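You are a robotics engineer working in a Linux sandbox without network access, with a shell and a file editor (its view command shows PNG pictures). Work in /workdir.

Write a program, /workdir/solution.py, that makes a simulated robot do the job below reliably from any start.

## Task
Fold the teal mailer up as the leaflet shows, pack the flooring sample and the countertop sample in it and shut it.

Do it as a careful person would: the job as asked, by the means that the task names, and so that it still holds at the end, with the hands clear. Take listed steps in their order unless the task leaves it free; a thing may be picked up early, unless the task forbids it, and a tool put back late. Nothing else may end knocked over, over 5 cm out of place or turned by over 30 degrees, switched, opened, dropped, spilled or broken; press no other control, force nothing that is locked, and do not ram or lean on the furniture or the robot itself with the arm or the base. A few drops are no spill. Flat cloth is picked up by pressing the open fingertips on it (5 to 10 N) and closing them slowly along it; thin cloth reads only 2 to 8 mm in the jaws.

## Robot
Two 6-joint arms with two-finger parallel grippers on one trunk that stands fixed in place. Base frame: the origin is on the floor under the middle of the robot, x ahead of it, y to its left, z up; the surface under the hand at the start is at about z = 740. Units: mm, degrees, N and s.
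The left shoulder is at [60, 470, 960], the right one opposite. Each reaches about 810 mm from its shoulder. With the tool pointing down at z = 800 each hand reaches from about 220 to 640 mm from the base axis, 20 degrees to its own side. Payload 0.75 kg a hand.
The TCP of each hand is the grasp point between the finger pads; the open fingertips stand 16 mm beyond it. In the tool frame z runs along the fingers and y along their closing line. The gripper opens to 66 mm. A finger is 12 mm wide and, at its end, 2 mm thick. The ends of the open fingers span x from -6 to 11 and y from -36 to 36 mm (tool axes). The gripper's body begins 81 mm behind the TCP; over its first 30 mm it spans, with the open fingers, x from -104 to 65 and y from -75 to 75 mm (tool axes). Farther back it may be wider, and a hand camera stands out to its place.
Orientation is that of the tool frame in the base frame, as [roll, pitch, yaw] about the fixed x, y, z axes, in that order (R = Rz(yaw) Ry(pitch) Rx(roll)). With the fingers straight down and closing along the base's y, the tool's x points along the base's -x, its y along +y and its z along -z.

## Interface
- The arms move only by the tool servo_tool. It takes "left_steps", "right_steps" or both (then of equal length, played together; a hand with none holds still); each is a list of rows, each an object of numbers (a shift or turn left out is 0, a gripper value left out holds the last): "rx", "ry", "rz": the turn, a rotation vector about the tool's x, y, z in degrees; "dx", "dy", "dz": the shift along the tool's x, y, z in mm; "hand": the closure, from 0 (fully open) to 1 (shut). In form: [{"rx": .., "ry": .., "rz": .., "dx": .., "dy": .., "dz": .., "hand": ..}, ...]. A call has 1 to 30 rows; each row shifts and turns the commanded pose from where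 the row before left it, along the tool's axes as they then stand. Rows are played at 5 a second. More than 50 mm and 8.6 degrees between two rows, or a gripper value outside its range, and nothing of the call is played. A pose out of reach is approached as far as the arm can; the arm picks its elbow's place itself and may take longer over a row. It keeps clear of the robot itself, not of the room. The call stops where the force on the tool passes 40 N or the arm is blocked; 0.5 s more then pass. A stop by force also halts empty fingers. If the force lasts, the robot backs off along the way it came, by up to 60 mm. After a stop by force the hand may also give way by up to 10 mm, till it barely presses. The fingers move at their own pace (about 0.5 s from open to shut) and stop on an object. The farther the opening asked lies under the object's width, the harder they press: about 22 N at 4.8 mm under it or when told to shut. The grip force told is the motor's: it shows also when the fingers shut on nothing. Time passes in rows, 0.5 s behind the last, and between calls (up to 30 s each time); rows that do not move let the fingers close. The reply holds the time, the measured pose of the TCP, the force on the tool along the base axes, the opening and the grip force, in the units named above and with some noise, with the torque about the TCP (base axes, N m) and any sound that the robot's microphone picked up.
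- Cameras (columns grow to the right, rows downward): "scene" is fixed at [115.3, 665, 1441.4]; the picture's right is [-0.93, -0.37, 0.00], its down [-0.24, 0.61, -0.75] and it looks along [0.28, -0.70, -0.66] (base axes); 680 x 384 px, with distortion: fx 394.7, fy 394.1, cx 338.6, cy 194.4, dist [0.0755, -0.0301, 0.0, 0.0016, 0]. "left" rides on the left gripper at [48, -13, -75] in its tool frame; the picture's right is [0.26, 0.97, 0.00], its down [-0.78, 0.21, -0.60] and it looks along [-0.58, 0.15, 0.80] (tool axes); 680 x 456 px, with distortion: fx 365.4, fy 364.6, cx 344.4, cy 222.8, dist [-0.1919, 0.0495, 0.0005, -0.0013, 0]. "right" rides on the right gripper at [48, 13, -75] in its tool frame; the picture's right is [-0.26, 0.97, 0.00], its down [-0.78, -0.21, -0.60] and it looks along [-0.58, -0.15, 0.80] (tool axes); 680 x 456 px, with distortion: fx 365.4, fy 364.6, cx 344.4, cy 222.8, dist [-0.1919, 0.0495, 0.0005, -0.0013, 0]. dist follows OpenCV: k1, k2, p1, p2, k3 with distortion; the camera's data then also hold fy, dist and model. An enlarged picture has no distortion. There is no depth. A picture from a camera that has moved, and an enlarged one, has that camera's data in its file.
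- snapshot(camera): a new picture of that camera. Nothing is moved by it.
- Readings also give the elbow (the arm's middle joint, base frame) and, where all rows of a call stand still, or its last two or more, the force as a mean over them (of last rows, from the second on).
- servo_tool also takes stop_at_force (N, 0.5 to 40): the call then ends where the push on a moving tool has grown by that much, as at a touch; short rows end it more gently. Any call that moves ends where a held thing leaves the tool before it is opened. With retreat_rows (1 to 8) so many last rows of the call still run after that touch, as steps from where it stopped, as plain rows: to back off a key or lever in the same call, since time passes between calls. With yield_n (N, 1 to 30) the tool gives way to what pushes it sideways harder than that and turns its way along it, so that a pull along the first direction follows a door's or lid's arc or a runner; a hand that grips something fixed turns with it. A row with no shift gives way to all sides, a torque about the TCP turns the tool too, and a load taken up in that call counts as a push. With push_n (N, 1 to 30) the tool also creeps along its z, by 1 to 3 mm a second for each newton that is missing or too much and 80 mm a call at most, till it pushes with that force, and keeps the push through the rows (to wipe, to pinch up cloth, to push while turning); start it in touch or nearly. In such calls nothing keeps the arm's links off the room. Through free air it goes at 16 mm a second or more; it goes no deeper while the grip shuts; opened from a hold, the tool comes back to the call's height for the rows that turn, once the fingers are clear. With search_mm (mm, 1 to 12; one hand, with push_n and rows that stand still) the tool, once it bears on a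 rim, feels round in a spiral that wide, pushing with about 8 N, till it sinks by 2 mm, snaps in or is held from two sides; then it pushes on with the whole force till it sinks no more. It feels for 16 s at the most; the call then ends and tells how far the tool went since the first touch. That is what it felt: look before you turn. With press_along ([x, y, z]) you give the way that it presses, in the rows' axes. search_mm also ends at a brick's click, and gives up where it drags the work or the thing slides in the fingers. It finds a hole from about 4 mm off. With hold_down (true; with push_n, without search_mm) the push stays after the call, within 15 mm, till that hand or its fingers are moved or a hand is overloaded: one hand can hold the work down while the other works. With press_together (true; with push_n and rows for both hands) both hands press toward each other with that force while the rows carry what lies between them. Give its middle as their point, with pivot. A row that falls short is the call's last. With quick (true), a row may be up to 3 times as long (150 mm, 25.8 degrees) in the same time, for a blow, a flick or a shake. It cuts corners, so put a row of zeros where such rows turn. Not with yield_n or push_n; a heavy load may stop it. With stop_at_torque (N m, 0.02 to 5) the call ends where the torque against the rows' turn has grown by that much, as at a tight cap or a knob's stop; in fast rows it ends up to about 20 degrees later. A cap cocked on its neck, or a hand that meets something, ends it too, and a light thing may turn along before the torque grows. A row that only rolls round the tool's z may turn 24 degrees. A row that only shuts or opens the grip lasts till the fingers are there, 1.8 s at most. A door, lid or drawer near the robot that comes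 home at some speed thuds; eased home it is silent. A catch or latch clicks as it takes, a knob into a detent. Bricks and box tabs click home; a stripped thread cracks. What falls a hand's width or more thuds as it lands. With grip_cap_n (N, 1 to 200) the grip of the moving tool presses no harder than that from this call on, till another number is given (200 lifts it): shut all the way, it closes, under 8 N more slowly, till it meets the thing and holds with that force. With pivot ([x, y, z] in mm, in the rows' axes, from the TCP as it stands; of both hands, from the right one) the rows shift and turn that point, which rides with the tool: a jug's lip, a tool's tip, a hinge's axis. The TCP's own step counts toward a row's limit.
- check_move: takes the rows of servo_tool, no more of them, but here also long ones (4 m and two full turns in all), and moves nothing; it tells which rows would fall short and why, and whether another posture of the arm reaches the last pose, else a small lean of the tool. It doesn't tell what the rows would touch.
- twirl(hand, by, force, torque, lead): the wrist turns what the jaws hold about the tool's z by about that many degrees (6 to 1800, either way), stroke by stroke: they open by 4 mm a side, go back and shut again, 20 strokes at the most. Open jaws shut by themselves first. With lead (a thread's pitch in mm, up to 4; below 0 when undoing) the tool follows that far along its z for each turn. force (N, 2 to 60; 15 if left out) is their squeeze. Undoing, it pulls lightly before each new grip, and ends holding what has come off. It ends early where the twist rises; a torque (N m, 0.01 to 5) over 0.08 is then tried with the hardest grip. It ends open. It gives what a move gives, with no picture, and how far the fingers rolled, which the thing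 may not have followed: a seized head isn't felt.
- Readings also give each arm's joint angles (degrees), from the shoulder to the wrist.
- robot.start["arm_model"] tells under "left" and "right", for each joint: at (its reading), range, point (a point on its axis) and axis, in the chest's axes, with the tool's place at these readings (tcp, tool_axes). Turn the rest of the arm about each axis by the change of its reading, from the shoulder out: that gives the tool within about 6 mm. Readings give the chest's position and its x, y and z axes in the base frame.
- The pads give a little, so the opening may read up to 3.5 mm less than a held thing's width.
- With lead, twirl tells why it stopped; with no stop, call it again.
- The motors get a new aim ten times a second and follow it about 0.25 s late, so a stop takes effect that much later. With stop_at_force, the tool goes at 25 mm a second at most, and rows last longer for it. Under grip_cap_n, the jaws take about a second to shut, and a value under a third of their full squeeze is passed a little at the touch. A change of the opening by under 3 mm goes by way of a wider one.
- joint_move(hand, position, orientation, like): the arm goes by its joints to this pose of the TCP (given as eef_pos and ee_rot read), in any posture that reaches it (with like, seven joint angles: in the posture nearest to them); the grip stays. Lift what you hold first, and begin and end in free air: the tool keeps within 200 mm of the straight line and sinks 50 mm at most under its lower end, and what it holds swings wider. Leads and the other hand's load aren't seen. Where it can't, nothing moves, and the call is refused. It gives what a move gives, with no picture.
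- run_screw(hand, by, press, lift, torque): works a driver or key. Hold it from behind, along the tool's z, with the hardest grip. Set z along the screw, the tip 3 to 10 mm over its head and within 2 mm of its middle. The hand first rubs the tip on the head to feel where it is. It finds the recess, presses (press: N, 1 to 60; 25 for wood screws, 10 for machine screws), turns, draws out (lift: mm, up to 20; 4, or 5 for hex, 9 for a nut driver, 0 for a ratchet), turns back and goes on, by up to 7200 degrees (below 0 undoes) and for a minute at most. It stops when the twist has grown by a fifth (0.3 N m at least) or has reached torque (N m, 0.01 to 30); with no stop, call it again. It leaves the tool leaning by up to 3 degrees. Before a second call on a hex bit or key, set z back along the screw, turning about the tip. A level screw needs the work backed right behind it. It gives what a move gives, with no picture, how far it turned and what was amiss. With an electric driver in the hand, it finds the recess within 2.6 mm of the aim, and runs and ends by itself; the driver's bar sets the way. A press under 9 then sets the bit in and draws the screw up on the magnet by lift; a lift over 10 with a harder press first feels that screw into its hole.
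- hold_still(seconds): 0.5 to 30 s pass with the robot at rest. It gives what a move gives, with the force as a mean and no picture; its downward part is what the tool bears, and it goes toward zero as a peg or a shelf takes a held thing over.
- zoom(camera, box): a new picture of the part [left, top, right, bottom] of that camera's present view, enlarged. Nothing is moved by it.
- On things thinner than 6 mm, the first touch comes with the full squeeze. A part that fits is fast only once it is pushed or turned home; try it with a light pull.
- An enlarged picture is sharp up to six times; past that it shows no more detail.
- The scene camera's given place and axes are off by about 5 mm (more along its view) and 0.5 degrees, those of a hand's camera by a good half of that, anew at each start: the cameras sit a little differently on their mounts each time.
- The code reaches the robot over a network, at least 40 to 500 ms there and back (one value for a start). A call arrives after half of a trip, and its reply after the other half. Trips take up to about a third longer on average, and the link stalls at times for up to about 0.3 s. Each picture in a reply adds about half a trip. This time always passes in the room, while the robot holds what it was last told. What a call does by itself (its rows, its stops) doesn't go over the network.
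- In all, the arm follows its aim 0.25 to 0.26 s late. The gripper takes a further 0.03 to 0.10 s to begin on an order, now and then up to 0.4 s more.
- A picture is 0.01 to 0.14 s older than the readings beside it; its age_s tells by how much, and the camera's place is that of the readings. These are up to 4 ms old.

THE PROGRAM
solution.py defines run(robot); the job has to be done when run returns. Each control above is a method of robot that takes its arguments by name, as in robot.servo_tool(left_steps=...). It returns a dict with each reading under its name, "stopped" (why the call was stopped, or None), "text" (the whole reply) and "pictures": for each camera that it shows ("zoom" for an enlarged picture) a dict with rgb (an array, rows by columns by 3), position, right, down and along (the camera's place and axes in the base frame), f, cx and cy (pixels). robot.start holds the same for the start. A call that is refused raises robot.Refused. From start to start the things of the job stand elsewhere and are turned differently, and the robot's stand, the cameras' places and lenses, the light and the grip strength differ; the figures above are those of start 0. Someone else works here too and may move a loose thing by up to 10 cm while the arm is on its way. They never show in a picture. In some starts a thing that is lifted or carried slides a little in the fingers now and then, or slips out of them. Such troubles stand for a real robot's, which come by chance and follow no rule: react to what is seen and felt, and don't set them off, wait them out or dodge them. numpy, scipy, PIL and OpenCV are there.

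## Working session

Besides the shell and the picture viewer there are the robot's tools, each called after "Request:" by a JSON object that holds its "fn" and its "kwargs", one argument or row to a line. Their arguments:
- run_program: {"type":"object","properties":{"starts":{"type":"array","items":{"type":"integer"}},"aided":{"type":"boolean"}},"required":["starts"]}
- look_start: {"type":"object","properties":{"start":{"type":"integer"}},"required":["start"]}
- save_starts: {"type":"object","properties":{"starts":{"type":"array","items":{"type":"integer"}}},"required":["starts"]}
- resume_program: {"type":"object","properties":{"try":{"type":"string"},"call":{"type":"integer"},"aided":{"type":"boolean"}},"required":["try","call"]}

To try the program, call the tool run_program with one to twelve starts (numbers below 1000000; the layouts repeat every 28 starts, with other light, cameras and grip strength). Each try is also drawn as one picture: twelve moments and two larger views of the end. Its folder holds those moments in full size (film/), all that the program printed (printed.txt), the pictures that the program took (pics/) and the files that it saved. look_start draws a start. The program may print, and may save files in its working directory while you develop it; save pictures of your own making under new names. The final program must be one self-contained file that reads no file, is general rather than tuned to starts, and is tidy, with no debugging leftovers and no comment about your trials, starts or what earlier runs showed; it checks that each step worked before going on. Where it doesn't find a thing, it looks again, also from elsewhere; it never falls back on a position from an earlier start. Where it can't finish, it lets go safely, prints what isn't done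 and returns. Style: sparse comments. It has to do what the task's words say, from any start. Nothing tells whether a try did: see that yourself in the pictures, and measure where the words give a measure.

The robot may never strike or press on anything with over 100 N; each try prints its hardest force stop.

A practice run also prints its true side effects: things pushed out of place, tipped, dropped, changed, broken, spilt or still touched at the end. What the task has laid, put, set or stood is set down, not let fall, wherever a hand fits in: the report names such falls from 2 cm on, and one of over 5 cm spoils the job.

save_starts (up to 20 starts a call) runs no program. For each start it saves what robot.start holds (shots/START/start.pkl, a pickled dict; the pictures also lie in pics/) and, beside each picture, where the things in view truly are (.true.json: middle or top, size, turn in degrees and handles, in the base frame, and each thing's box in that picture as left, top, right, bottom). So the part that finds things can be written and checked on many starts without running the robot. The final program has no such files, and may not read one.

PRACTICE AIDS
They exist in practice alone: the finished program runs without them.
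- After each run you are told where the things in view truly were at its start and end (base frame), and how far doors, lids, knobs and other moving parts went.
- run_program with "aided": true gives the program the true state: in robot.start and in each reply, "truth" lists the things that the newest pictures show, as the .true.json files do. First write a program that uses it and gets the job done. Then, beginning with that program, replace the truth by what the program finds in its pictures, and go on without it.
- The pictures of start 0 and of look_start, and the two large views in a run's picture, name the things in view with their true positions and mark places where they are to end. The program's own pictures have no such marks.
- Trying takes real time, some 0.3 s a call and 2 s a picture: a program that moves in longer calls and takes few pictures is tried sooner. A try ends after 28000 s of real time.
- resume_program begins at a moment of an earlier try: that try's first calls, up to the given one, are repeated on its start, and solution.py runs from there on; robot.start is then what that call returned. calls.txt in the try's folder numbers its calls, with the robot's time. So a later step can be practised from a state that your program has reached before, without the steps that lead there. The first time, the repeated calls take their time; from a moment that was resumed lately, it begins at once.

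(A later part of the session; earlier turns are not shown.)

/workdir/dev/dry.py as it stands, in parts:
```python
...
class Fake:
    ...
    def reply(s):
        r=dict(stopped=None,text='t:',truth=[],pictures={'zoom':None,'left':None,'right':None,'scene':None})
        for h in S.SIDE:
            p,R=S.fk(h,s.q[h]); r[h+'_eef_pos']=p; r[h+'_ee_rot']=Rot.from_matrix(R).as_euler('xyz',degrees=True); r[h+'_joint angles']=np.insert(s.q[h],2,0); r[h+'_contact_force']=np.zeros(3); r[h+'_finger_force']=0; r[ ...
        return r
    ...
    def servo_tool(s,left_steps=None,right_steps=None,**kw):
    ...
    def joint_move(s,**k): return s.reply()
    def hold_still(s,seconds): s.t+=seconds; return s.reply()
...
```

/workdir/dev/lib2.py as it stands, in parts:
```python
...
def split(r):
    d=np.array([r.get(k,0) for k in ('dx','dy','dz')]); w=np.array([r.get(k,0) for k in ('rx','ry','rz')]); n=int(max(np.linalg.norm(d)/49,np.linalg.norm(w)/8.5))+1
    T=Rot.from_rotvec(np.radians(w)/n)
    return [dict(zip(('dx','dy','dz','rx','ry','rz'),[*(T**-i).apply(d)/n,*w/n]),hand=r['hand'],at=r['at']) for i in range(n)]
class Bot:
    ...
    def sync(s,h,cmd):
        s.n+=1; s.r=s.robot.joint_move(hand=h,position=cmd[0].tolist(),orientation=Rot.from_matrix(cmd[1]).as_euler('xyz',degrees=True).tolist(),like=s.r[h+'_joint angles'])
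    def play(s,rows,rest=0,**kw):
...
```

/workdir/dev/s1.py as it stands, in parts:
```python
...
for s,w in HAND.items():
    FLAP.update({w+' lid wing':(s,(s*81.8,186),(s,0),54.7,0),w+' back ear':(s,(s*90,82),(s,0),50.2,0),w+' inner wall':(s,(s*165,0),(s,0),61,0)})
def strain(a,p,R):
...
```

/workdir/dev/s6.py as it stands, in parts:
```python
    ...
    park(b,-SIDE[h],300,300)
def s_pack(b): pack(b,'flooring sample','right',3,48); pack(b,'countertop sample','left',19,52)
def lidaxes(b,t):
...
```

View /workdir/dev/t.png

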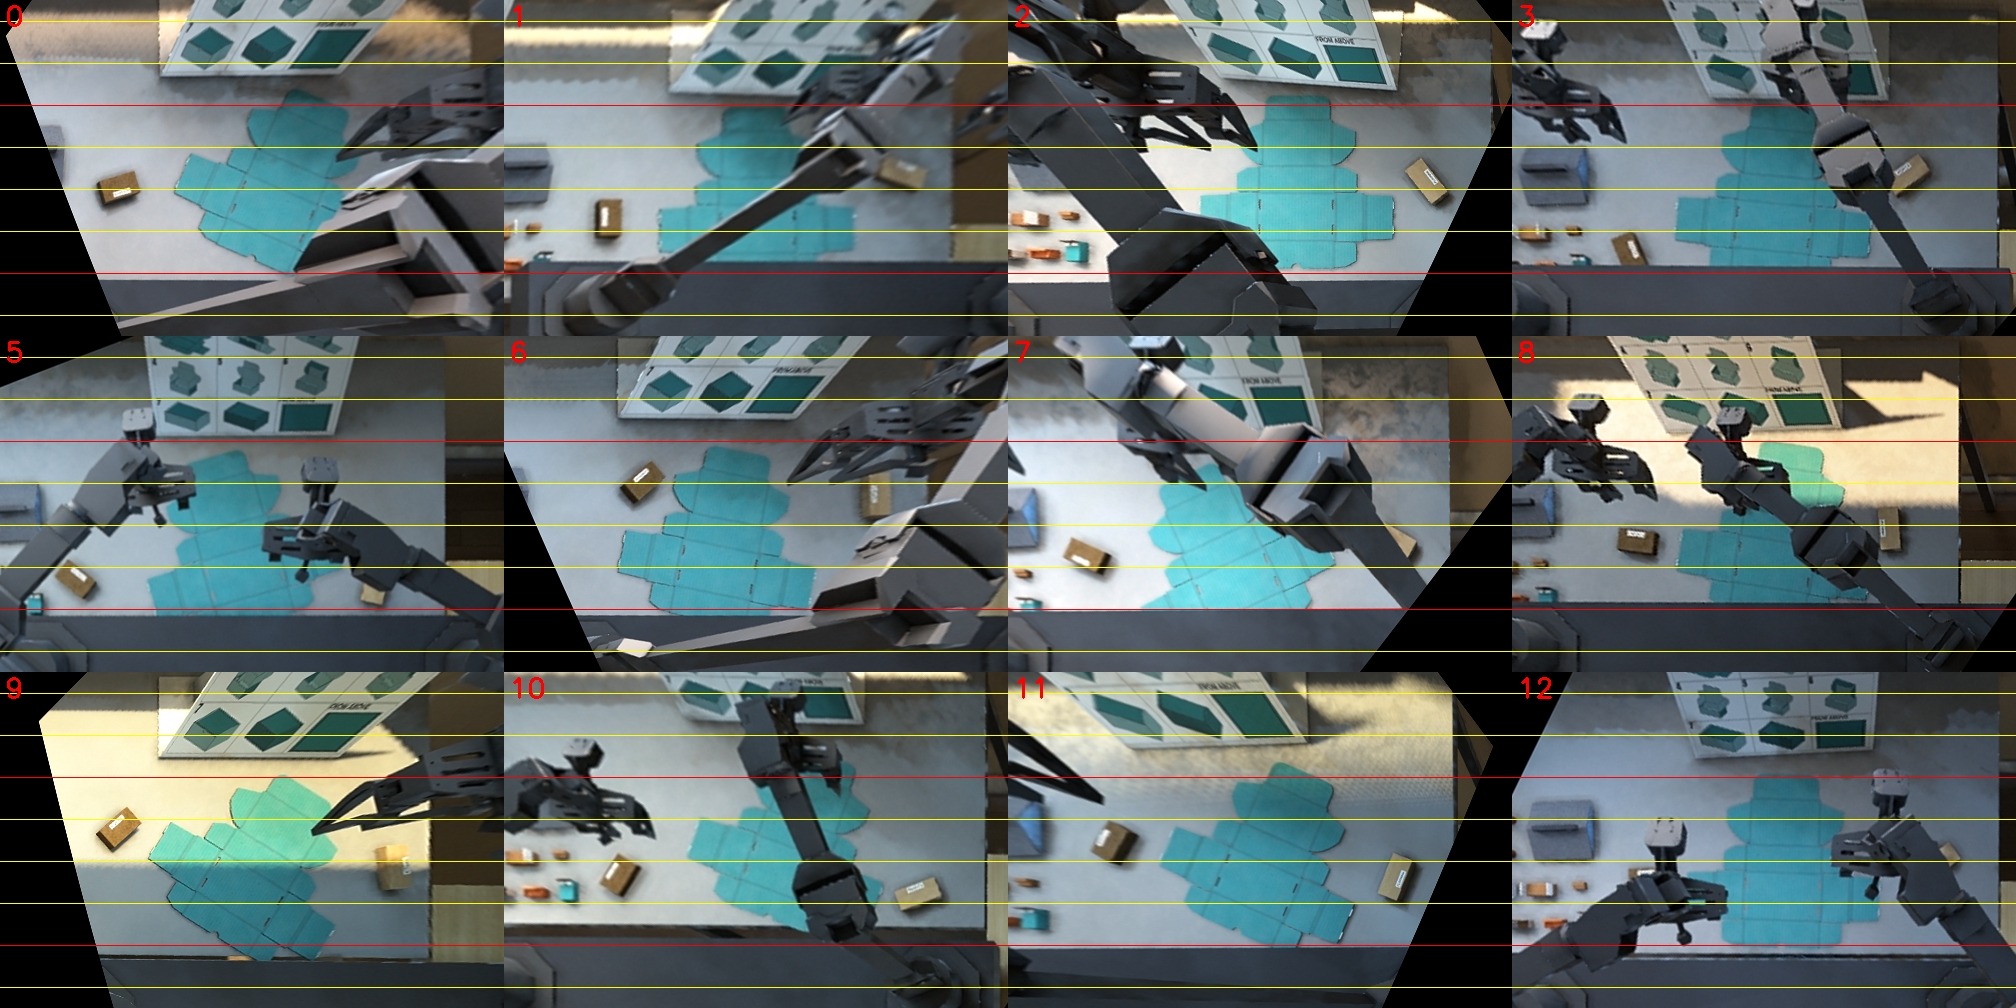

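```bash
mkdir -p /workdir/src && cd /workdir && cat > src/a_arms.py <<'E'
"""Folds the teal mailer, packs the two samples in it and shuts it.

Units are mm, degrees and N. Points on the mailer are (u, v, z) from the middle of its floor:
u to the right, v toward the lid, z up from the table. A side is +1 (right) or -1 (left).
"""
from collections import namedtuple

import cv2
import numpy as np
from scipy.spatial.transform import Rotation

TABLE = 740.0
PLATE_EDGE, PLATE_TOP = 180.0, 833.0
UP = np.array([0.0, 0.0, 1.0])
FREE = np.zeros(3)
RIGHT, LEFT = 1, -1
NAME = {RIGHT: 'right', LEFT: 'left'}


class Failed(Exception):
    """A step did not work out."""


# ---------------------------------------------------------------- geometry

def unit(v):
    v = np.asarray(v, float)
    return v / np.linalg.norm(v)


def cs(degrees):
    return np.cos(np.radians(degrees)), np.sin(np.radians(degrees))


def turn(vector):
    """The rotation matrix of a rotation vector in degrees."""
    return cv2.Rodrigues(np.radians(np.asarray(vector, float)))[0]


def rot(axis, degrees):
    return turn(unit(axis) * degrees)


def frame(z, x):
    z = unit(z)
    x = unit(x - z * np.dot(x, z))
    return np.c_[x, np.cross(z, x), z]


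def wrap(degrees, period=360):
    return (degrees + period / 2) % period - period / 2


# ---------------------------------------------------------------- arms

UPPER_ARM, FOREARM, HAND_LENGTH = np.array([59.55, 0, 300]), 300.0, 199.8
FLANGE = np.array([[0.0, 0, 1], [0, 1, 0], [-1, 0, 0]])
TIP = np.array([5.5, 0, 16])
OPENING = 66.0
# The joints' give under a load (degrees per N m), their sag and their friction (degrees).
GIVE = np.array([.2, .2, .16, .8, .42, 1])
SAG = np.array([0, .16, .13, 0, 0, 0])
FRICTION = np.array([.2, .42, .2, .22, .3, .25])

# A waypoint of the fingertips; what is left as None stays as it was.
Way = namedtuple('Way', 'point axes gap force', defaults=(None, None, None))
Row = namedtuple('Row', 'point axes gap')


def shoulder(side):
    return np.array([60, -470 * side, 960.0])


def links(side, q):
    """The elbow, the wrist and the tool's axes at joint angles q."""
    axes = turn((0, 0, side * q[0])) @ turn((0, q[1], 0))
    elbow = shoulder(side) + axes @ UPPER_ARM
    axes = axes @ turn((0, q[2] - 90, 0))
    wrist = elbow + axes[:, 0] * FOREARM
    return elbow, wrist, axes @ turn((side * q[3], 0, 0)) @ turn((0, q[4], 0)) @ turn((side * q[5], 0, 0)) @ FLANGE


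def forward(side, q):
    _, wrist, axes = links(side, q)
    return wrist + axes[:, 2] * HAND_LENGTH, axes


def inverse(side, point, axes, near):
    w = point - axes[:, 2] * HAND_LENGTH - shoulder(side)
    upper, crank = np.linalg.norm(UPPER_ARM), np.arctan2(UPPER_ARM[0], UPPER_ARM[2])
    bend = np.arccos(np.clip((w @ w - upper ** 2 - FOREARM ** 2) / (2 * upper * FOREARM), -1, 1))
    lean = np.arctan2(np.hypot(*w[:2]), w[2]) - np.arctan2(FOREARM * np.sin(bend), upper + FOREARM * np.cos(bend))
    waist, q2, q3 = np.degrees([np.arctan2(w[1], w[0]), lean - crank, bend + crank])
    m = (turn((0, 0, waist)) @ turn((0, q2 + q3 - 90, 0))).T @ axes @ FLANGE.T
    q4, q5, q6 = np.degrees([np.arctan2(m[1, 0], -m[2, 0]), np.arccos(np.clip(m[0, 0], -1, 1)),
                             np.arctan2(m[0, 1], m[0, 2])])
    postures = [near + wrap(np.array([side * waist, q2, q3, side * (q4 + flip), sign * q5, side * (q6 + flip)]) - near)
                for sign, flip in ((1, 0), (-1, 180))]
    return min(postures, key=lambda q: np.abs(q - near).sum())


def gravity(q):
    """The torque of the arm's weight on each joint, in N m."""
    (c2, s2), (c3, s3), (c5, s5) = cs(q[1]), cs(q[1] + q[2] - 90), cs(q[4])
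    at_elbow = 1.325 * FOREARM * c3 + 71 * (c3 * c5 - s3 * s5 * cs(q[3])[0])
    return .00981 * np.array([0, 2.18 * (UPPER_ARM[0] * c2 + UPPER_ARM[2] * s2) + at_elbow, at_elbow, 0, 0, 0])


class Arm:
    """One arm: where its fingertips are, and the commands that bring its soft joints to an aim."""

    def __init__(self, side, reply):
        self.side, self.name = side, NAME[side]
        self.tip = TIP
        self.offsets = np.zeros(6)
        self.table = 0.0
        self.read(reply)
        self.opening = min(self.gap, OPENING)
        self.aim = self.q.copy()
        self.slack, self.bias, self.load = np.zeros((3, 6))
        self.command = self.row()

    def read(self, reply):
        axes = Rotation.from_euler('xyz', reply[self.name + '_ee_rot'], degrees=True).as_matrix()
        angles = np.delete(reply[self.name + '_joint angles'], 2)
        self.q = inverse(self.side, np.array(reply[self.name + '_eef_pos']), axes, angles)
        self.gap = reply[self.name + '_finger_gap']

    def pose(self, q):
        point, axes = forward(self.side, q + self.offsets)
        return point + axes @ self.tip, axes

    @property
    def point(self):
        return self.pose(self.q)[0]

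    @property
    def goal(self):
        return self.pose(self.aim)[0]

    @property
    def axes(self):
        return self.pose(self.aim)[1]

    def joints(self, point, axes):
        return inverse(self.side, point - axes @ self.tip, axes, self.aim + self.offsets) - self.offsets

    def stay(self):
        """Takes the place that the fingertips have got to as their aim."""
        self.aim = self.joints(self.point, self.axes)
        return self.point

    def row(self):
        weight = gravity(self.aim)
        lead = self.slack * (FRICTION + .1 * np.abs(weight)) - SAG * weight + self.load + self.bias
        return Row(*forward(self.side, self.aim + lead), self.opening)

    def torques(self, q, force):
        point = self.pose(q)[0]
        return np.array([(self.pose(q + .01 * d)[0] - point) @ force for d in np.eye(6)]) / np.radians(10)

    def rows(self, ways, step, swing_step):
        rows = []
        start, axes = self.pose(self.aim)
        for way in (Way(*w) for w in ways):
            end, end_axes = np.asarray(way.point, float), axes if way.axes is None else way.axes
            gaps = self.opening, self.opening if way.gap is None else way.gap
            swing = Rotation.align_vectors(end_axes[:, 2], axes[:, 2])[0].as_rotvec(degrees=True)
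            twist = Rotation.from_matrix((turn(swing) @ axes).T @ end_axes).as_rotvec(degrees=True)[2]
            near = np.r_[self.aim[:5], self.aim[5] + self.side * twist]
            roll = inverse(self.side, end - end_axes @ self.tip, end_axes, near)[5]
            if abs(roll) > 180:
                twist -= 360 * np.sign(roll) * self.side
            count = np.ceil(max(1, np.linalg.norm(end - start) / step, np.linalg.norm([*swing, twist]) / swing_step))
            for t in np.arange(1, count + 1) / count:
                q = self.joints(start + (end - start) * t, turn(swing * t) @ axes @ turn((0, 0, twist * t)))
                load = self.load if way.force is None else GIVE * self.torques(q, way.force)
                growth = (load - self.load) * ((load - self.load) * load > 0)
                self.slack = np.clip(self.slack + (q - self.aim + growth) / .12, -1, 1)
                self.aim, self.load, self.opening = q, load, float(np.interp(t, (0, 1), gaps))
                rows.append(self.row())
            start, axes = end, end_axes
        return rows

    def spheres(self):
        """Spheres (x, y, z, radius) that cover the arm, to mask it in pictures."""
        elbow, wrist, axes = links(self.side, self.q + self.offsets)
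        arm = [(*p, 48) for p in np.r_[np.linspace(shoulder(self.side), elbow, 8), np.linspace(elbow, wrist, 8)]]
        hand = [(0, 0, z, 45) for z in (-170, -130)] + [(-75, 0, -120, 38), (55, 0, -82, 26)]
        hand += [(0, y, -90, 28) for y in range(-60, 61, 30)]
        hand += [(5.5 - .06 * s, k * (self.gap / 2 + 1 + .25 * s), 16 - s, 7 + .3 * s)
                 for s in (0, 5, 11, 18, 26, 36, 48, 62) for k in (1, -1)]
        hand = np.array(hand)
        return np.r_[arm, np.c_[wrist + (hand[:, :3] + UP * HAND_LENGTH) @ axes.T, hand[:, 3]]]


class Arms:
    """Plays waypoints on both arms. Indexed by side."""

    def __init__(self, robot):
        self.robot = robot
        self.reply = robot.start
        self.arm = {side: Arm(side, robot.start) for side in NAME}
        self.heard = ''
        self.jams = 0

    def __getitem__(self, side):
        return self.arm[side]

    def take(self, reply):
        self.reply = reply
        self.heard += reply.get('heard') or ''
        for arm in self.arm.values():
            arm.read(reply)

    def sync(self, side, row):
        """Sets the commanded pose absolutely, as a stop leaves it unknown."""
        arm = self[side]
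        angles = Rotation.from_matrix(row.axes).as_euler('xyz', degrees=True)
        self.take(self.robot.joint_move(hand=arm.name, position=row.point.tolist(), orientation=angles.tolist(),
                                        like=self.reply[arm.name + '_joint angles']))
        arm.command = row

    def steps(self, side, rows):
        steps, last = [], self[side].command
        for row in rows:
            shift = last.axes.T @ (row.point - last.point)
            spin = Rotation.from_matrix(last.axes.T @ row.axes).as_rotvec(degrees=True)
            steps.append(dict(zip(('dx', 'dy', 'dz', 'rx', 'ry', 'rz'), map(float, (*shift, *spin))),
                              hand=float(np.clip(1 - row.gap / OPENING, 0, 1))))
            last = row
        return steps

    def within_limits(self, side, rows):
        out = [self[side].command]
        for row in rows:
            last = out[-1]
            spin = Rotation.from_matrix(last.axes.T @ row.axes).as_rotvec(degrees=True)
            count = int(max(np.linalg.norm(row.point - last.point) / 49, np.linalg.norm(spin) / 8.5)) + 1
            out += [Row(last.point + (row.point - last.point) * t, last.axes @ turn(spin * t), row.gap)
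                    for t in np.arange(1, count + 1) / count]
        return out[1:]

    def play(self, rows, rest=0, **options):
        rows = {side: self.within_limits(side, r) for side, r in rows.items()}
        count = max(map(len, rows.values())) + rest
        rows = {side: r + r[-1:] * (count - len(r)) for side, r in rows.items()}
        done = 0
        while done < count:
            steps = {NAME[side] + '_steps': self.steps(side, r[done:done + 30]) for side, r in rows.items()}
            try:
                self.take(self.robot.servo_tool(**steps, **options))
            except self.robot.Refused as refusal:
                self.halt(rows, str(refusal))
            stop = self.reply['stopped']
            if stop and 'held thing' not in stop:
                self.halt(rows, stop)
            done = done + int(stop.split()[3]) if stop else min(done + 30, count)
            for side, r in rows.items():
                self[side].command = r[done - 1]
                if stop:
                    self.sync(side, r[done - 1])
            if 'out of reach' in self.reply['text']:
                self.halt(rows, 'out of reach')

    def halt(self, sides, why):
        for side in sides:
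            arm = self[side]
            arm.aim, arm.opening = arm.q.copy(), arm.command.gap
            arm.slack, arm.bias, arm.load = np.zeros((3, 6))
            self.sync(side, arm.row())
        raise Failed('an arm was stopped: ' + why)

    def together(self, ways, step=30, swing=5.5, rest=0, **options):
        self.play({side: self[side].rows(w, step, swing) for side, w in ways.items()}, rest, **options)

    def go(self, side, *ways, **options):
        self.together({side: ways}, **options)

    def settle(self, side, tries=3, tolerance=.8):
        """Takes up what the joints' friction has left of the way to the aim."""
        arm = self[side]
        for _ in range(tries):
            if np.linalg.norm(arm.point - arm.goal) <= tolerance:
                break
            error = arm.aim - arm.q
            off = np.abs(error) > .06
            arm.bias = arm.bias + error * off * np.where(arm.slack * np.sign(error) > .6, 1, .5)
            arm.slack = np.where(off, np.sign(error), arm.slack)
            self.play({side: [arm.row()]})

    def calm(self, side):
        """Centres the command in the friction band, so that a resting arm does not creep."""
        self[side].slack = np.zeros(6)
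        self.play({side: [self[side].row()]})

    def grip(self, side, gap=0, rest=3):
        self[side].opening = gap
        self.play({side: [self[side].row()]}, rest, grip_cap_n=200)

    def press(self, side, force):
        self.go(side, (self[side].stay(), None, None, -force * UP))
        self.calm(side)

    def land(self, sides, force, step=2.5):
        """Lowers the fingertips till they sink no more, and presses them down."""
        start = {side: self[side].goal for side in sides}
        sinking = list(sides)
        for k in range(1, 14):
            height = {side: self[side].point[2] for side in sinking}
            self.together({side: [(start[side] - UP * k * step,)] for side in sinking})
            sinking = [side for side in sinking if k == 1 or height[side] - self[side].point[2] > .45 * step]
            if not sinking:
                break
        self.together({side: [(self[side].stay(), None, None, -force * UP)] for side in sides})

    def wait(self, seconds):
        self.take(self.robot.hold_still(seconds=seconds))
E
cat > src/b_vision.py <<'E'


# ---------------------------------------------------------------- shapes

def mirrored(points):
    return [(-u, v) for u, v in points]


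def symmetric(points):
    return points + mirrored(points)[::-1]


def blank():
    """The die-cut: for each panel its parent, a point on its crease, the way out from that, and its outline."""
    panels = {
        'floor': (None, None, None, symmetric([(93.3, -56.6), (93.3, 56.6)])),
        'front': ('floor', (0, -56.6), (0, -1), symmetric([(0.1, -111), (10.5, -121.6), (90, -121.6), (90, -56.6)])),
        'back': ('floor', (0, 56.6), (0, 1), symmetric([(90, 56.6), (90, 121.8)])),
        'lid': ('back', (0, 121.8), (0, 1), symmetric([(81.8, 121.8), (81.8, 231)])),
        'tuck': ('lid', (0, 231), (0, 1), symmetric([(77, 231), (77, 270), (70.3, 283), (56, 290)])),
    }
    for side in NAME:
        for name, parent, crease, outline in (
            ('front ear', 'front', 90, [(90, -119), (114.5, -118.8), (140.2, -103.5), (140.2, -61), (90, -61)]),
            ('back ear', 'back', 90, [(90, 61), (140.2, 61), (140.2, 103.5), (114.5, 118.5), (90, 118.5)]),
            ('outer', 'floor', 93.3, [(93.3, -58), (158.3, -58), (158.3, 58), (93.3, 58)]),
            ('rim', ('outer', side), 158.3, [(158.3, -53.8), (165, -53.8), (165, 53.8), (158.3, 53.8)]),
            ('inner', ('rim', side), 165, [(165, -53.8), (226, -51.2), (226, 51.2), (165, 53.8)]),
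            ('wing', 'lid', 81.8, [(81.8, 125), (100, 129), (122.5, 149.5), (136.5, 169), (136.5, 204), (81.8, 225)]),
        ):
            panels[name, side] = parent, (side * crease, 0), (side, 0), outline if side > 0 else mirrored(outline)[::-1]
    return panels


def placed(axes, point):
    return np.r_[np.c_[axes, point], [[0, 0, 0, 1]]]


class Shape:
    """Flat faces with points along their edges. A state begins with x, y, z, two tilts and the yaw."""

    def __init__(self, outlines, half_thickness):
        self.outlines = [np.c_[outline, np.zeros(len(outline)), np.ones(len(outline))] for outline in outlines]
        self.half = half_thickness
        points = []
        for face, outline in enumerate(self.outlines):
            for a, b in zip(outline, np.roll(outline, -1, 0)):
                count = int(np.linalg.norm(b - a) / 6)
                points += [(face, a + (b - a) * (k + .5) / count, [*unit(b - a)]) for k in range(count)]
        self.face, self.points, self.tangents = map(np.array, zip(*points))

    @staticmethod
    def base(state):
        return placed(turn((0, 0, state[5])) @ turn((*state[3:5], 0)), state[:3])

    def edges(self, state, eye):
        """The edge points on the side that faces the eye, their tangents and the faces' normals toward the eye."""
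        frames = self.frames(state)[self.face, :3]
        points = np.einsum('nij,nj->ni', frames, self.points)
        facing = np.sign(((eye - points) * frames[..., 2]).sum(1))[:, None]
        tangents = np.einsum('nij,nj->ni', frames, self.tangents) * facing
        return points + frames[..., 2] * facing * self.half, tangents


class Mailer(Shape):
    """The state goes on with the angle of each crease."""
    colour = 'teal'

    def __init__(self):
        self.panels = blank()
        self.index = {name: 5 + k for k, name in enumerate(self.panels) if k}
        super().__init__([panel[3] for panel in self.panels.values()], 1.5)

    def frames(self, state):
        frames = {'floor': self.base(state) @ placed(np.eye(3), 1.5 * UP)}
        for name, (parent, crease, out, _) in list(self.panels.items())[1:]:
            fold = turn(np.array([out[1], -out[0], 0]) * state[self.index[name]])
            crease = np.array([*crease, 0])
            frames[name] = frames[parent] @ placed(fold, crease - fold @ crease)
        return np.array(list(frames.values()))


class Block(Shape):
    colour = 'warm'

    def __init__(self, name, length, width, height):
        self.name, self.length, self.width, self.height = name, length, width, height
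        half = np.array([length, width, height]) / 2
        self.sides, outlines = [], []
        for x, y, z in ((0, 1, 2), (1, 2, 0), (2, 0, 1)):
            for sign in (1, -1):
                self.sides.append(placed(np.eye(3)[:, [x, y, z]], sign * half[z] * np.eye(3)[z] + half[2] * UP))
                outlines.append(symmetric([(half[x], -half[y]), (half[x], half[y])]))
        super().__init__(outlines, 0)

    def frames(self, state):
        return self.base(state) @ np.array(self.sides)


MAILER = Mailer()
SAMPLES = {RIGHT: Block('flooring sample', 100, 48, 16), LEFT: Block('countertop sample', 85, 52, 17)}


# ---------------------------------------------------------------- pictures

class View:
    """A picture with its camera's pose, its colour maps and a mask of what the robot leaves clear."""

    def __init__(self, picture, arms, side, calibration):
        self.side = side
        u, _, vt = np.linalg.svd(np.c_[picture['right'], picture['down'], picture['along']])
        self.read_pose = placed(u @ vt, picture['position'])
        self.q = arms[side].q.copy() if side else None
        self.focal = np.array([picture['f'], picture.get('fy', picture['f'])])
        self.centre = np.array([picture['cx'], picture['cy']])
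        self.dist = picture.get('dist', np.zeros(5))
        self.pose = self.corrected(calibration)
        red, green, blue = np.log(cv2.GaussianBlur(picture['rgb'].astype(np.float32), (0, 0), .8) + 6).transpose(2, 0, 1)
        self.maps = {'teal': np.clip((green - red - .22) / .36, 0, 1), 'warm': np.clip(red - blue, -.2, .7) / .6}
        self.clear = np.ones(red.shape, np.float32)
        spheres = np.r_[arms[LEFT].spheres(), arms[RIGHT].spheres()]
        pixels, scale = self.project(spheres[:, :3])
        for pixel, radius, k in zip(pixels, spheres[:, 3], scale):
            if 0 < k < self.focal[0] / (radius + 20):
                cv2.circle(self.clear, tuple(np.round(pixel).astype(int)), int(1.1 * k * radius + 2), 0, -1)

    def corrected(self, calibration):
        """The camera's true pose, given the errors of its mount and then those of its arm's joints."""
        mount = placed(turn(calibration[3:6]), calibration[:3])
        if not self.side:
            return self.read_pose @ mount
        read, true = (placed(*forward(self.side, q)[::-1]) for q in (self.q, self.q + calibration[6:]))
        return true @ np.linalg.inv(read) @ self.read_pose @ mount

    @property
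    def eye(self):
        return self.pose[:3, 3]

    def project(self, points, pose=None):
        """The pixels of points, and the pixels per mm there (0 for points far outside the view)."""
        pose = self.pose if pose is None else pose
        local = (points - pose[:3, 3]) @ pose[:3, :3]
        depth = np.maximum(local[..., 2], 1)
        x, y = np.clip(local[..., 0] / depth, -1.7, 1.7), np.clip(local[..., 1] / depth, -1.7, 1.7)
        k1, k2, p1, p2, _ = self.dist
        r2 = x * x + y * y
        gain = 1 + k1 * r2 + k2 * r2 * r2
        x, y = x * gain + 2 * p1 * x * y + p2 * (r2 + 2 * x * x), y * gain + p1 * (r2 + 2 * y * y) + 2 * p2 * x * y
        return np.stack([x, y], -1) * self.focal + self.centre, self.focal[0] / depth * (r2 < 2.8) * (depth > 1)

    @staticmethod
    def sample(image, pixels):
        pixels = pixels.astype(np.float32)
        return cv2.remap(image, pixels[..., 0], pixels[..., 1], cv2.INTER_LINEAR)

    def silhouette(self, shape, state):
        """The shape's edge points on its outline in this view, and the outward direction at each."""
        mask = np.zeros(self.clear.shape, np.uint8)
        for face, outline in zip(shape.frames(state), shape.outlines):
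            dense = np.linspace(outline, np.roll(outline, -1, 0), 4, False).transpose(1, 0, 2).reshape(-1, 4)
            lifted = dense @ face[:3].T + face[:3, 2] * shape.half * np.sign((self.eye - face[:3, 3]) @ face[:3, 2])
            cv2.fillPoly(mask, [np.round(self.project(lifted)[0] * 8).astype(np.int32)], 255, shift=3)
        points, tangents = shape.edges(state, self.eye)
        outward = np.cross(tangents, self.eye - points)
        outward /= np.linalg.norm(outward, axis=1)[:, None]
        probes = self.project(points[:, None] + outward[:, None] * np.array([2.5, 6, -3])[:, None])[0]
        covered = self.sample(mask, probes) > 100
        above = (PLATE_TOP - points[:, 2]) / (self.eye[2] - points[:, 2])
        behind_plate = (above > 0) & (points[:, 0] + above * (self.eye[0] - points[:, 0]) < PLATE_EDGE)
        index = np.nonzero(~covered[:, 0] & ~covered[:, 1] & covered[:, 2] & ~behind_plate)[0]
        return index, points[index], outward[index]

    def contrast(self, colour, inside, outside):
        """How much more of the colour there is at the inner points than at the outer ones, where both are clear."""
        pixels = self.project(inside)[0], self.project(outside)[0]
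        clear = (self.sample(self.clear, pixels[0]) * self.sample(self.clear, pixels[1])) > .99
        return (self.sample(self.maps[colour], pixels[0]) - self.sample(self.maps[colour], pixels[1])) * clear, clear

    def match(self, shape, state, radius):
        """Looks across the outline for the colour's edge, up to radius away."""
        index, points, outward = self.silhouette(shape, state)
        if not len(index):
            return Match(self, index, np.zeros((0, 2)), np.zeros((0, 2)), 0)
        offsets = np.linspace(-radius, radius, 33)
        width = np.maximum(radius / 6, 1.6 / np.maximum(self.project(points)[1], .1))[:, None, None]
        line = points[:, None] + outward[:, None] * offsets[:, None]
        contrast, clear = self.contrast(shape.colour, line - outward[:, None] * width, line + outward[:, None] * width)
        best = (contrast * (1 - .4 * (offsets / radius) ** 2)).argmax(1)
        rows = np.arange(len(index))
        seen = clear[:, 8:25].all(1)
        found = seen & (contrast[rows, best] > .35) & (best % 32 > 0)
        points, outward = line[rows, best][found], outward[found]
        pixels = self.project(points)[0]
        along = self.project(points + shape.edges(state, self.eye)[1][index[found]])[0] - pixels
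        normals = along[:, ::-1] * [1, -1]
        normals /= ((self.project(points + outward)[0] - pixels) * normals).sum(1)[:, None]
        return Match(self, index[found], pixels, normals, seen.sum())


class Match(namedtuple('Match', 'view index pixels normals tried')):
    """Edge points of a shape found in a view."""

    def misses(self, shape, state, pose=None):
        points = shape.edges(state, self.view.eye)[0][self.index]
        return ((self.view.project(points, pose)[0] - self.pixels) * self.normals).sum(1)


def solve(misses, start, prior, spread, scale, rounds=2):
    """Robust least squares with a Gaussian prior; gives the estimate and its spread."""
    x, free = start.copy(), np.nonzero(spread)[0]
    for _ in range(rounds):
        miss = misses(x)
        slopes = np.array([misses(x + .02 * np.eye(len(x))[k]) - miss for k in free]).T / .02
        weights = .15 / (scale ** 2 + miss ** 2)
        information = slopes.T * weights @ slopes + np.diag(spread[free] ** -2.0)
        x[free] -= np.linalg.solve(information, slopes.T @ (weights * miss) + (x - prior)[free] / spread[free] ** 2)
    spread = np.zeros(len(x))
    spread[free] = np.sqrt(np.diag(np.linalg.inv(information)))
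    return x, spread


Fit = namedtuple('Fit', 'state spread hits share matches')


def track(shape, views, prior, spread, radii=(14, 9, 6, 4, 3), start=None):
    """Fits the shape's outline to the colour edges near it."""
    state = prior if start is None else start
    for radius in radii:
        matches = [view.match(shape, state, radius) for view in views]
        state, left = solve(lambda x: np.concatenate([m.misses(shape, x) for m in matches]),
                            state, prior, spread, max(1, radius / 3))
    hits = sum((np.abs(m.misses(shape, state)) < 2.5).sum() for m in matches)
    return Fit(state, left, hits, hits / max(1, sum(m.tried for m in matches)), matches)


def search(shape, views, state, shifts, turns, margin):
    """The state, among those shifted and turned on the table, whose outline has the colour inside and not outside."""
    best = -np.inf, state
    for angle in turns:
        turned = state + np.eye(len(state))[5] * angle
        scores = np.zeros(len(shifts))
        for view in views:
            _, points, outward = view.silhouette(shape, turned)
            keep = slice(None, None, 1 + len(points) // 90)
            points, outward = points[keep] + shifts[:, None], outward[keep] * margin
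            if points.size:
                scores += view.contrast(shape.colour, points - outward, points + outward)[0].sum(1) / points.shape[1]
        if scores.max() > best[0]:
            best = scores.max(), turned + np.r_[shifts[scores.argmax()], np.zeros(len(state) - 3)]
    return best[1]


def grid(reach_x, reach_y, step):
    x, y = np.meshgrid(np.arange(-reach_x, reach_x + 1, step), np.arange(-reach_y, reach_y + 1, step))
    return np.c_[x.ravel(), y.ravel(), np.zeros(x.size)]
E
cat > dev/v1.py <<'E'
import sys,pickle,json,glob,time
exec(open('src/a_arms.py').read()+open('src/b_vision.py').read())
np.set_printoptions(precision=1,suppress=True,linewidth=200)
class R: pass
def truth(n):
    T={}
    for f in glob.glob(f'shots/{n}/pics/*.true.json'):
        t=json.load(open(f)); t=t if isinstance(t,list) else t.get('things',t)
        for x in t: T[x['name']]=x
    return T
if __name__=='__main__':
  for n in range(28):
    r=R(); r.start=pickle.load(open(f'shots/{n}/start.pkl','rb')); A=Arms(r); P=r.start['pictures']; t0=time.time()
    V=[View(P[k],A,s,np.zeros(12)) for k,s in (('scene',0),('left',-1),('right',1))]
    x=np.r_[320,-20,740,0,0,-90,np.zeros(16)]; x=search(MAILER,V,x,grid(120,180,12),range(-54,55,6),12); m=truth(n).get('teal mailer'); t1=time.time()
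    o=[]
    for v in V:
        y=search(MAILER,[v],x,grid(36,36,6),range(-9,10,3),8)
        f=track(MAILER,[v],y,np.r_[20,20,8*abs(v.side),3*abs(v.side),3*abs(v.side),8,np.zeros(16)]); o.append('%s %d %.2f'%(f.state[[0,1,5]]-x[[0,1,5]],f.hits,f.share))
    print(n,m and m['centre'][2],m and x[[0,1,5]]-[*m['centre'][:2],m['yaw']],*o,'%.1f %.1f'%(t1-t0,time.time()-t1))
E
python3 dev/v1.py
```

```text
0 741.0 [-4. -3. -1.] [2.4 2.  0.1] 135 0.99 [-3.4  2.4 -1.8] 83 0.99 [13.2 -4.7 -1.1] 65 0.98 1.3 0.9
1 741.0 [12.  0. -1.] [-5.9 -2.6  0.8] 76 1.00 [-31.4  -3.3   1.5] 48 0.96 [-5.8 -1.7  3.7] 90 0.98 1.3 0.8
2 741.0 [-9.  5.  1.] [-0.3  1.9 -0. ] 159 1.00 [  6.9 -14.8   0.8] 49 0.98 [ 9.3 -5.   1.7] 94 0.99 1.6 0.9
3 741.0 [-14.  11.  -1.] [12.1 -1.3  0.6] 101 1.00 [-0.9  0.4  2.6] 88 0.98 [ 26.8 -40.6   3.3] 26 0.79 1.5 0.7
4 741.0 [ 5.  2. -1.] [-0.9 -0.4  1.1] 165 1.00 [-6.4 -2.3  2.8] 46 0.96 [ 0.2  5.7 -1.8] 76 0.99 1.4 0.6
5 741.0 [ 5. -2.  2.] [-0.6  2.8 -2.3] 77 0.99 [-7.5 34.4 -7.5] 74 0.97 [ -4.7 -32.9  -0.8] 125 0.98 1.1 0.8
6 741.0 [-11.  -8.  -1.] [-3.8 11.6  0.5] 166 1.00 [21.5  3.7 -1.3] 85 0.99 [13.5  6.3 -2.1] 84 0.98 1.1 0.6
7 741.0 [-6.  1. -1.] [-4.6 10.2  1.3] 80 0.95 [ 10.5 -14.3   2. ] 63 0.97 [-4.4 -2.   2.6] 55 0.96 1.1 0.6
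8 741.0 [-1.  1. -4.] [ 5.  -4.9  1.8] 62 0.87 [  8.8 -11.3   4.5] 79 0.98 [-2.7  6.5  3.3] 90 0.97 1.3 1.0
9 741.0 [-6.  3. -4.] [ -6.9 -11.1   4. ] 221 0.97 [17.5 15.5 -1. ] 62 0.98 [8.9 3.6 2.7] 78 0.99 1.4 0.6
10 741.0 [ 2. -5.  2.] [10.2 22.2 -2.3] 69 0.99 [ 0.3 -0.9 -0.4] 56 1.00 [ 0.2 -7.9  0.2] 52 0.95 1.2 0.6
11 741.0 [-8. -1.  0.] [ 9.8 -0.5  0.4] 234 1.00 [-7.5  3.7 -1.3] 92 0.98 [ 8.  -2.2  1.6] 92 0.98 1.2 0.9
12 741.0 [-14. -24.   2.] [ 8.  23.8 -1.7] 111 1.00 [-8.9  6.6 -2. ] 106 0.99 [12.  -4.2  0.9] 88 0.99 1.5 0.9
13 741.0 [-16.  -3.   3.] [-1.3 -1.4 -3.2] 146 1.00 [18.7 27.5 -3.3] 49 1.00 [ 7.7  8.5 -2.1] 126 0.98 1.4 0.6
14 741.0 [-4.  6. -3.] [ 2.7 -8.6  3.3] 252 0.99 [5.4 1.1 2.4] 104 0.99 [  6.2 -27.4   2.7] 97 0.96 1.2 0.7
15 741.0 [ 1.  3. -1.] [-10.7   0.5   1.3] 198 0.99 [-10.1 -11.6   1.3] 69 1.00 [-2.  -6.9  2.8] 72 0.97 1.4 0.8
16 741.0 [-3.  3. -1.] [5.4 1.4 1.5] 182 1.00 [  8.5 -19.    3.3] 85 0.98 [-4.  -8.2  4.8] 47 0.98 1.4 0.7
17 741.0 [ -1. -20.  -1.] [-0.2 -4.5  1.7] 193 0.98 [-5.2 24.1  1.1] 107 0.98 [24.4 39.7 -3.5] 52 0.98 1.5 0.8
18 741.0 [ 0. -1.  0.] [0.3 4.9 0.1] 178 1.00 [-20.8  12.8  -2.6] 85 0.99 [10.8 12.1  2.5] 77 0.99 1.5 0.8
19 741.0 [  29. -118.   45.] [ -4.2   5.3 -11.1] 13 0.13 [-37.8  16.4  -0.3] 12 0.29 [ -0.9 -36.1   9.3] 13 0.26 1.2 0.9
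20 741.0 [-3. -9.  4.] [ 3.3  3.8 -4.1] 135 1.00 [-9.9 11.  -3.6] 54 0.96 [10.4  2.  -5.3] 30 0.97 1.4 0.9
21 741.0 [ -7. -10.  -4.] [1.5 7.  3.5] 241 1.00 [-4.8  4.9 -0.7] 89 0.99 [11.8 -6.7  0.3] 128 0.98 1.6 0.8
22 741.0 [ 5. -4.  1.] [ 3.9 -5.7 -1.2] 123 1.00 [-4.4  5.4 -5.3] 75 1.00 [-2.5  9.7  0.9] 77 0.97 1.3 0.8
23 741.0 [-7. -6. -1.] [7.1 6.  1. ] 240 0.98 [ -2.1 -11.5  -0.3] 78 0.93 [ 2.  15.6  6.8] 86 0.99 1.6 0.9
24 741.0 [-12.   2.   1.] [11.9  3.4 -0.3] 202 1.00 [ 3.7 -7.  -3.1] 38 0.97 [14.6 10.9 -6.7] 68 0.93 1.4 0.9
25 741.0 [-5.  6.  1.] [ 4.8 -4.4 -1.1] 176 1.00 [-0.2 -3.2  0.1] 50 0.98 [-0.2  8.8 -1.8] 80 0.98 1.5 0.9
26 741.0 [ 4. -6.  4.] [-3.9  6.3 -4.5] 165 1.00 [-17.6  -3.2  -8. ] 75 0.97 [14.6 11.3 -3.6] 119 0.98 1.3 0.8
27 741.0 [ 0.  9. -1.] [  5.3 -12.9   0.8] 198 1.00 [-0.4  1.6  0.1] 100 1.00 [-1.9  3.8 -2.8] 49 0.84 1.4 0.8
```

```bash
cd /workdir && cat > dev/v2.py <<'E'
exec(open('dev/v1.py').read().split("if __name__")[0])
n=int(sys.argv[1]); r=R(); r.start=pickle.load(open(f'shots/{n}/start.pkl','rb')); A=Arms(r); P=r.start['pictures']; m=truth(n)['teal mailer']
x=np.r_[*m['centre'][:2],740,0,0,m['yaw'],np.zeros(16)]; ims=[]
for k,s in (('scene',0),('left',-1),('right',1)):
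    v=View(P[k],A,s,np.zeros(12)); im=P[k]['rgb'].copy(); im[v.clear==0]=im[v.clear==0]*.7+[60,0,0]
    for p in v.project(v.silhouette(MAILER,x)[1])[0]: cv2.circle(im,tuple(p.astype(int)),1,(255,255,0),-1)
    t=(v.maps['teal'][...,None]*[255,255,255]).astype(np.uint8); ims.append(np.vstack([cv2.resize(im,(500,335)),cv2.resize(t,(500,335))]))
cv2.imwrite('dev/t.png',np.hstack(ims)[...,::-1])
E
python3 dev/v2.py 19
```

```text
(no output)
```

View /workdir/dev/t.png

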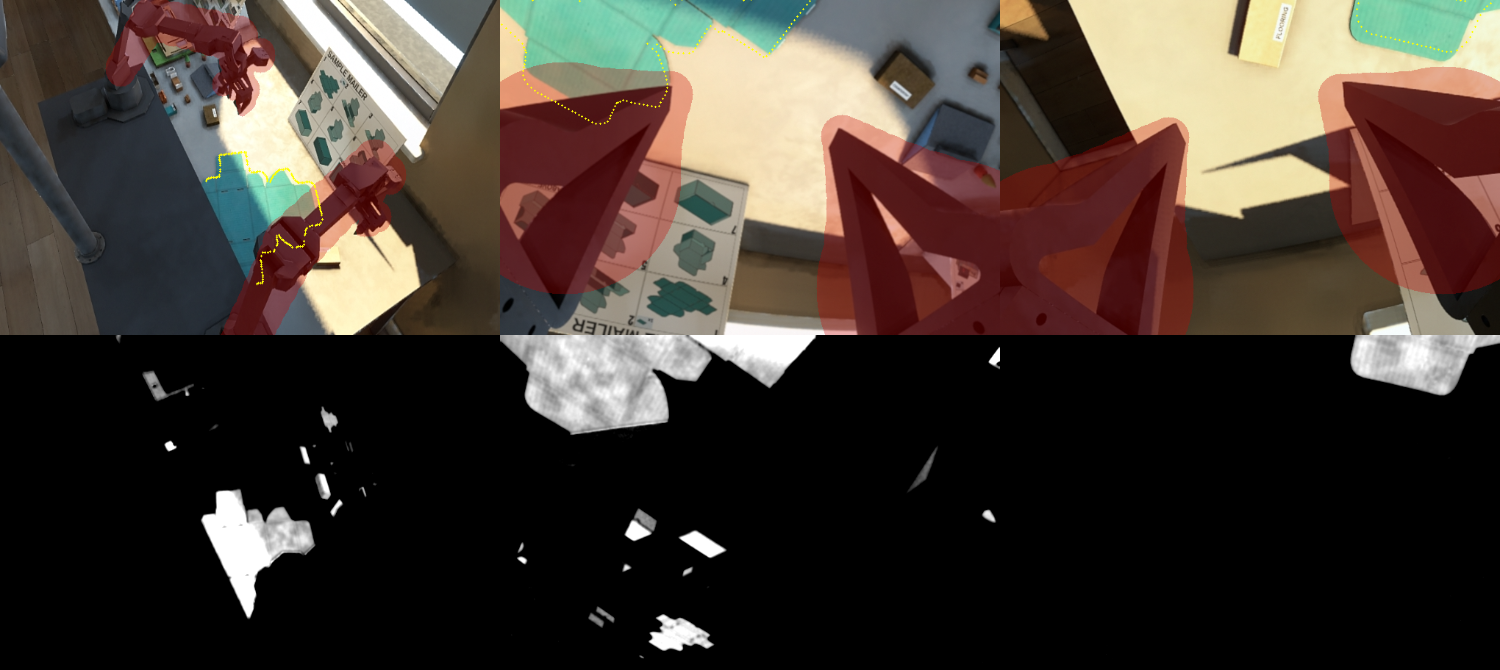

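```bash
cd /workdir && python3 - <<'E'
s=open('src/b_vision.py').read()
s=s.replace("symmetric([(0.1, -111), (10.5, -121.6), (90, -121.6), (90, -56.6)])","symmetric([(90, -121.6), (90, -56.6)])")
a=s.index("    def silhouette(self, shape, state):"); b=s.index("    def contrast(")
s=s[:a]+s[b:]
s=s.replace('''        return points + frames[..., 2] * facing * self.half, tangents
''','''        return points + frames[..., 2] * facing * self.half, tangents

    def covers(self, state, eye, points):
        """Whether the rays from the eye through the points meet the shape."""
        covered = np.zeros(points.shape[:-1], bool)
        for face, outline in zip(self.frames(state), self.outlines):
            origin, rays = (eye - face[:3, 3]) @ face[:3, :3], (points - eye) @ face[:3, :3]
            reach = (np.sign(origin[2]) * self.half - origin[2]) / (rays[..., 2] + 1e-9)
            sides = np.roll(outline, -1, 0) - outline
            inward = np.c_[-sides[:, 1], sides[:, 0]]
            spots = origin[:2] + rays[..., :2] * reach[..., None]
            covered |= (reach > 0) & (spots @ inward.T >= (outline[:, :2] * inward).sum(1)).all(-1)
        return covered

    def silhouette(self, state, eye):
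        """The edge points on the outline as seen from the eye: their numbers, places and outward directions."""
        points, tangents = self.edges(state, eye)
        outward = np.cross(tangents, eye - points)
        outward /= np.linalg.norm(outward, axis=1)[:, None]
        covered = self.covers(state, eye, points[:, None] + outward[:, None] * np.array([2, 3.5, 6, -3])[:, None])
        index = np.nonzero(~covered[:, :3].any(1) & covered[:, 3])[0]
        return index, points[index], outward[index]
''')
s=s.replace('''        clear = (self.sample(self.clear, pixels[0]) * self.sample(self.clear, pixels[1])) > .99
''','''        clear = (self.sample(self.clear, pixels[0]) * self.sample(self.clear, pixels[1])) > .99
        rise = (PLATE_TOP - outside[..., 2]) / (self.eye[2] - outside[..., 2])
        clear &= (rise < 0) | (outside[..., 0] + rise * (self.eye[0] - outside[..., 0]) > PLATE_EDGE)
''')
s=s.replace("self.silhouette(shape, state)","shape.silhouette(state, self.eye)").replace("view.silhouette(shape, turned)","shape.silhouette(turned, view.eye)")
s=s.replace('''            if points.size:
                scores += view.contrast(shape.colour, points - outward, points + outward)[0].sum(1) / points.shape[1]
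''','''            contrast, clear = view.contrast(shape.colour, points - outward, points + outward)
            scores += (contrast - .3 * clear).mean(1)
''')
open('src/b_vision.py','w').write(s)
E
sed -i 's/v.silhouette(MAILER,x)/MAILER.silhouette(x,v.eye)/' dev/v2.py; python3 dev/v1.py | awk '{print}' | cut -c1-130 | sed -n '1,28p' | awk 'NR%3==2 || NR==4'; python3 dev/v1.py | cut -d']' -f1 | cut -d' ' -f3- | tr '\n' ' '
```

```text
1 741.0 [12.  0. -1.] [-5.7 -3.   0.6] 130 0.96 [-31.5  -3.1   1.5] 48 0.94 [-5.9 -1.7  3.8] 90 0.97 1.9 1.0
3 741.0 [-14.  11.  -1.] [12.  -1.4  0.6] 141 0.95 [-0.9  0.4  2.6] 89 0.97 [ 26.9 -40.5   3.3] 27 0.82 2.1 1.6
4 741.0 [ 5.  2. -1.] [-0.9 -0.7  1.1] 200 0.97 [-6.4 -2.3  2.8] 46 0.94 [ 0.2  5.7 -1.8] 76 0.97 2.6 1.6
7 741.0 [-6. 13. -1.] [-4.4 -1.6  1.3] 104 0.93 [ 10.5 -26.4   2. ] 63 0.94 [ -3.4 -13.3   2.2] 57 0.97 1.7 1.3
10 741.0 [ 2. -5.  2.] [10.1 21.9 -2.3] 128 0.96 [ 0.3 -0.9 -0.4] 56 1.00 [ 0.2 -7.9  0.2] 52 0.96 2.0 1.0
13 741.0 [-16.  -3.   3.] [-1.5 -1.8 -3.1] 171 0.97 [19.2 27.4 -3.2] 50 1.00 [ 7.7  8.4 -2.1] 126 0.98 2.0 1.4
16 741.0 [-3.  3. -1.] [5.5 1.4 1.5] 194 0.98 [  8.5 -19.    3.3] 85 0.97 [-3.7 -8.1  4.8] 47 0.98 2.2 1.0
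19 741.0 [-19.  14.  -3.] [ -3.2 -11.1   1.8] 104 0.95 [ 4.4 -6.   1.2] 69 1.00 [ 31.2 -17.7   2.4] 42 1.00 1.9 1.1
22 741.0 [ 5. -4.  1.] [ 3.9 -5.6 -1.2] 140 0.99 [-4.6  5.3 -5.3] 77 1.00 [-2.4  9.8  0.9] 77 0.99 2.0 1.2
25 741.0 [-5.  6.  1.] [ 4.8 -4.4 -1.1] 188 0.99 [-0.2 -3.2  0.1] 50 0.94 [-0.2  8.8 -1.8] 80 0.95 1.6 1.2
[ 8. -3. -1. [12.  0. -1. [-9.  5.  1. [-14.  11.  -1. [ 5.  2. -1. [ 5. -2.  2. [-11.   4.  -1. [-6. 13. -1. [-1.  1. -4. [-6. -9.  2. [ 2. -5.  2. [-8. -1.  0. [-14. -24.   2. [-16.  -3.   3. [-4.  6. -3. [ 1.  3. -1. [-3.  3. -1. [ -1. -20.  -1. [ 0. 11.  0. [-19.  14.  -3. [-3. -9.  4. [ -7. -10.   2. [ 5. -4.  1. [-7. -6. -1. [0. 2. 1. [-5.  6.  1. [-8. -6. -2. [ 0.  9. -1. 
```

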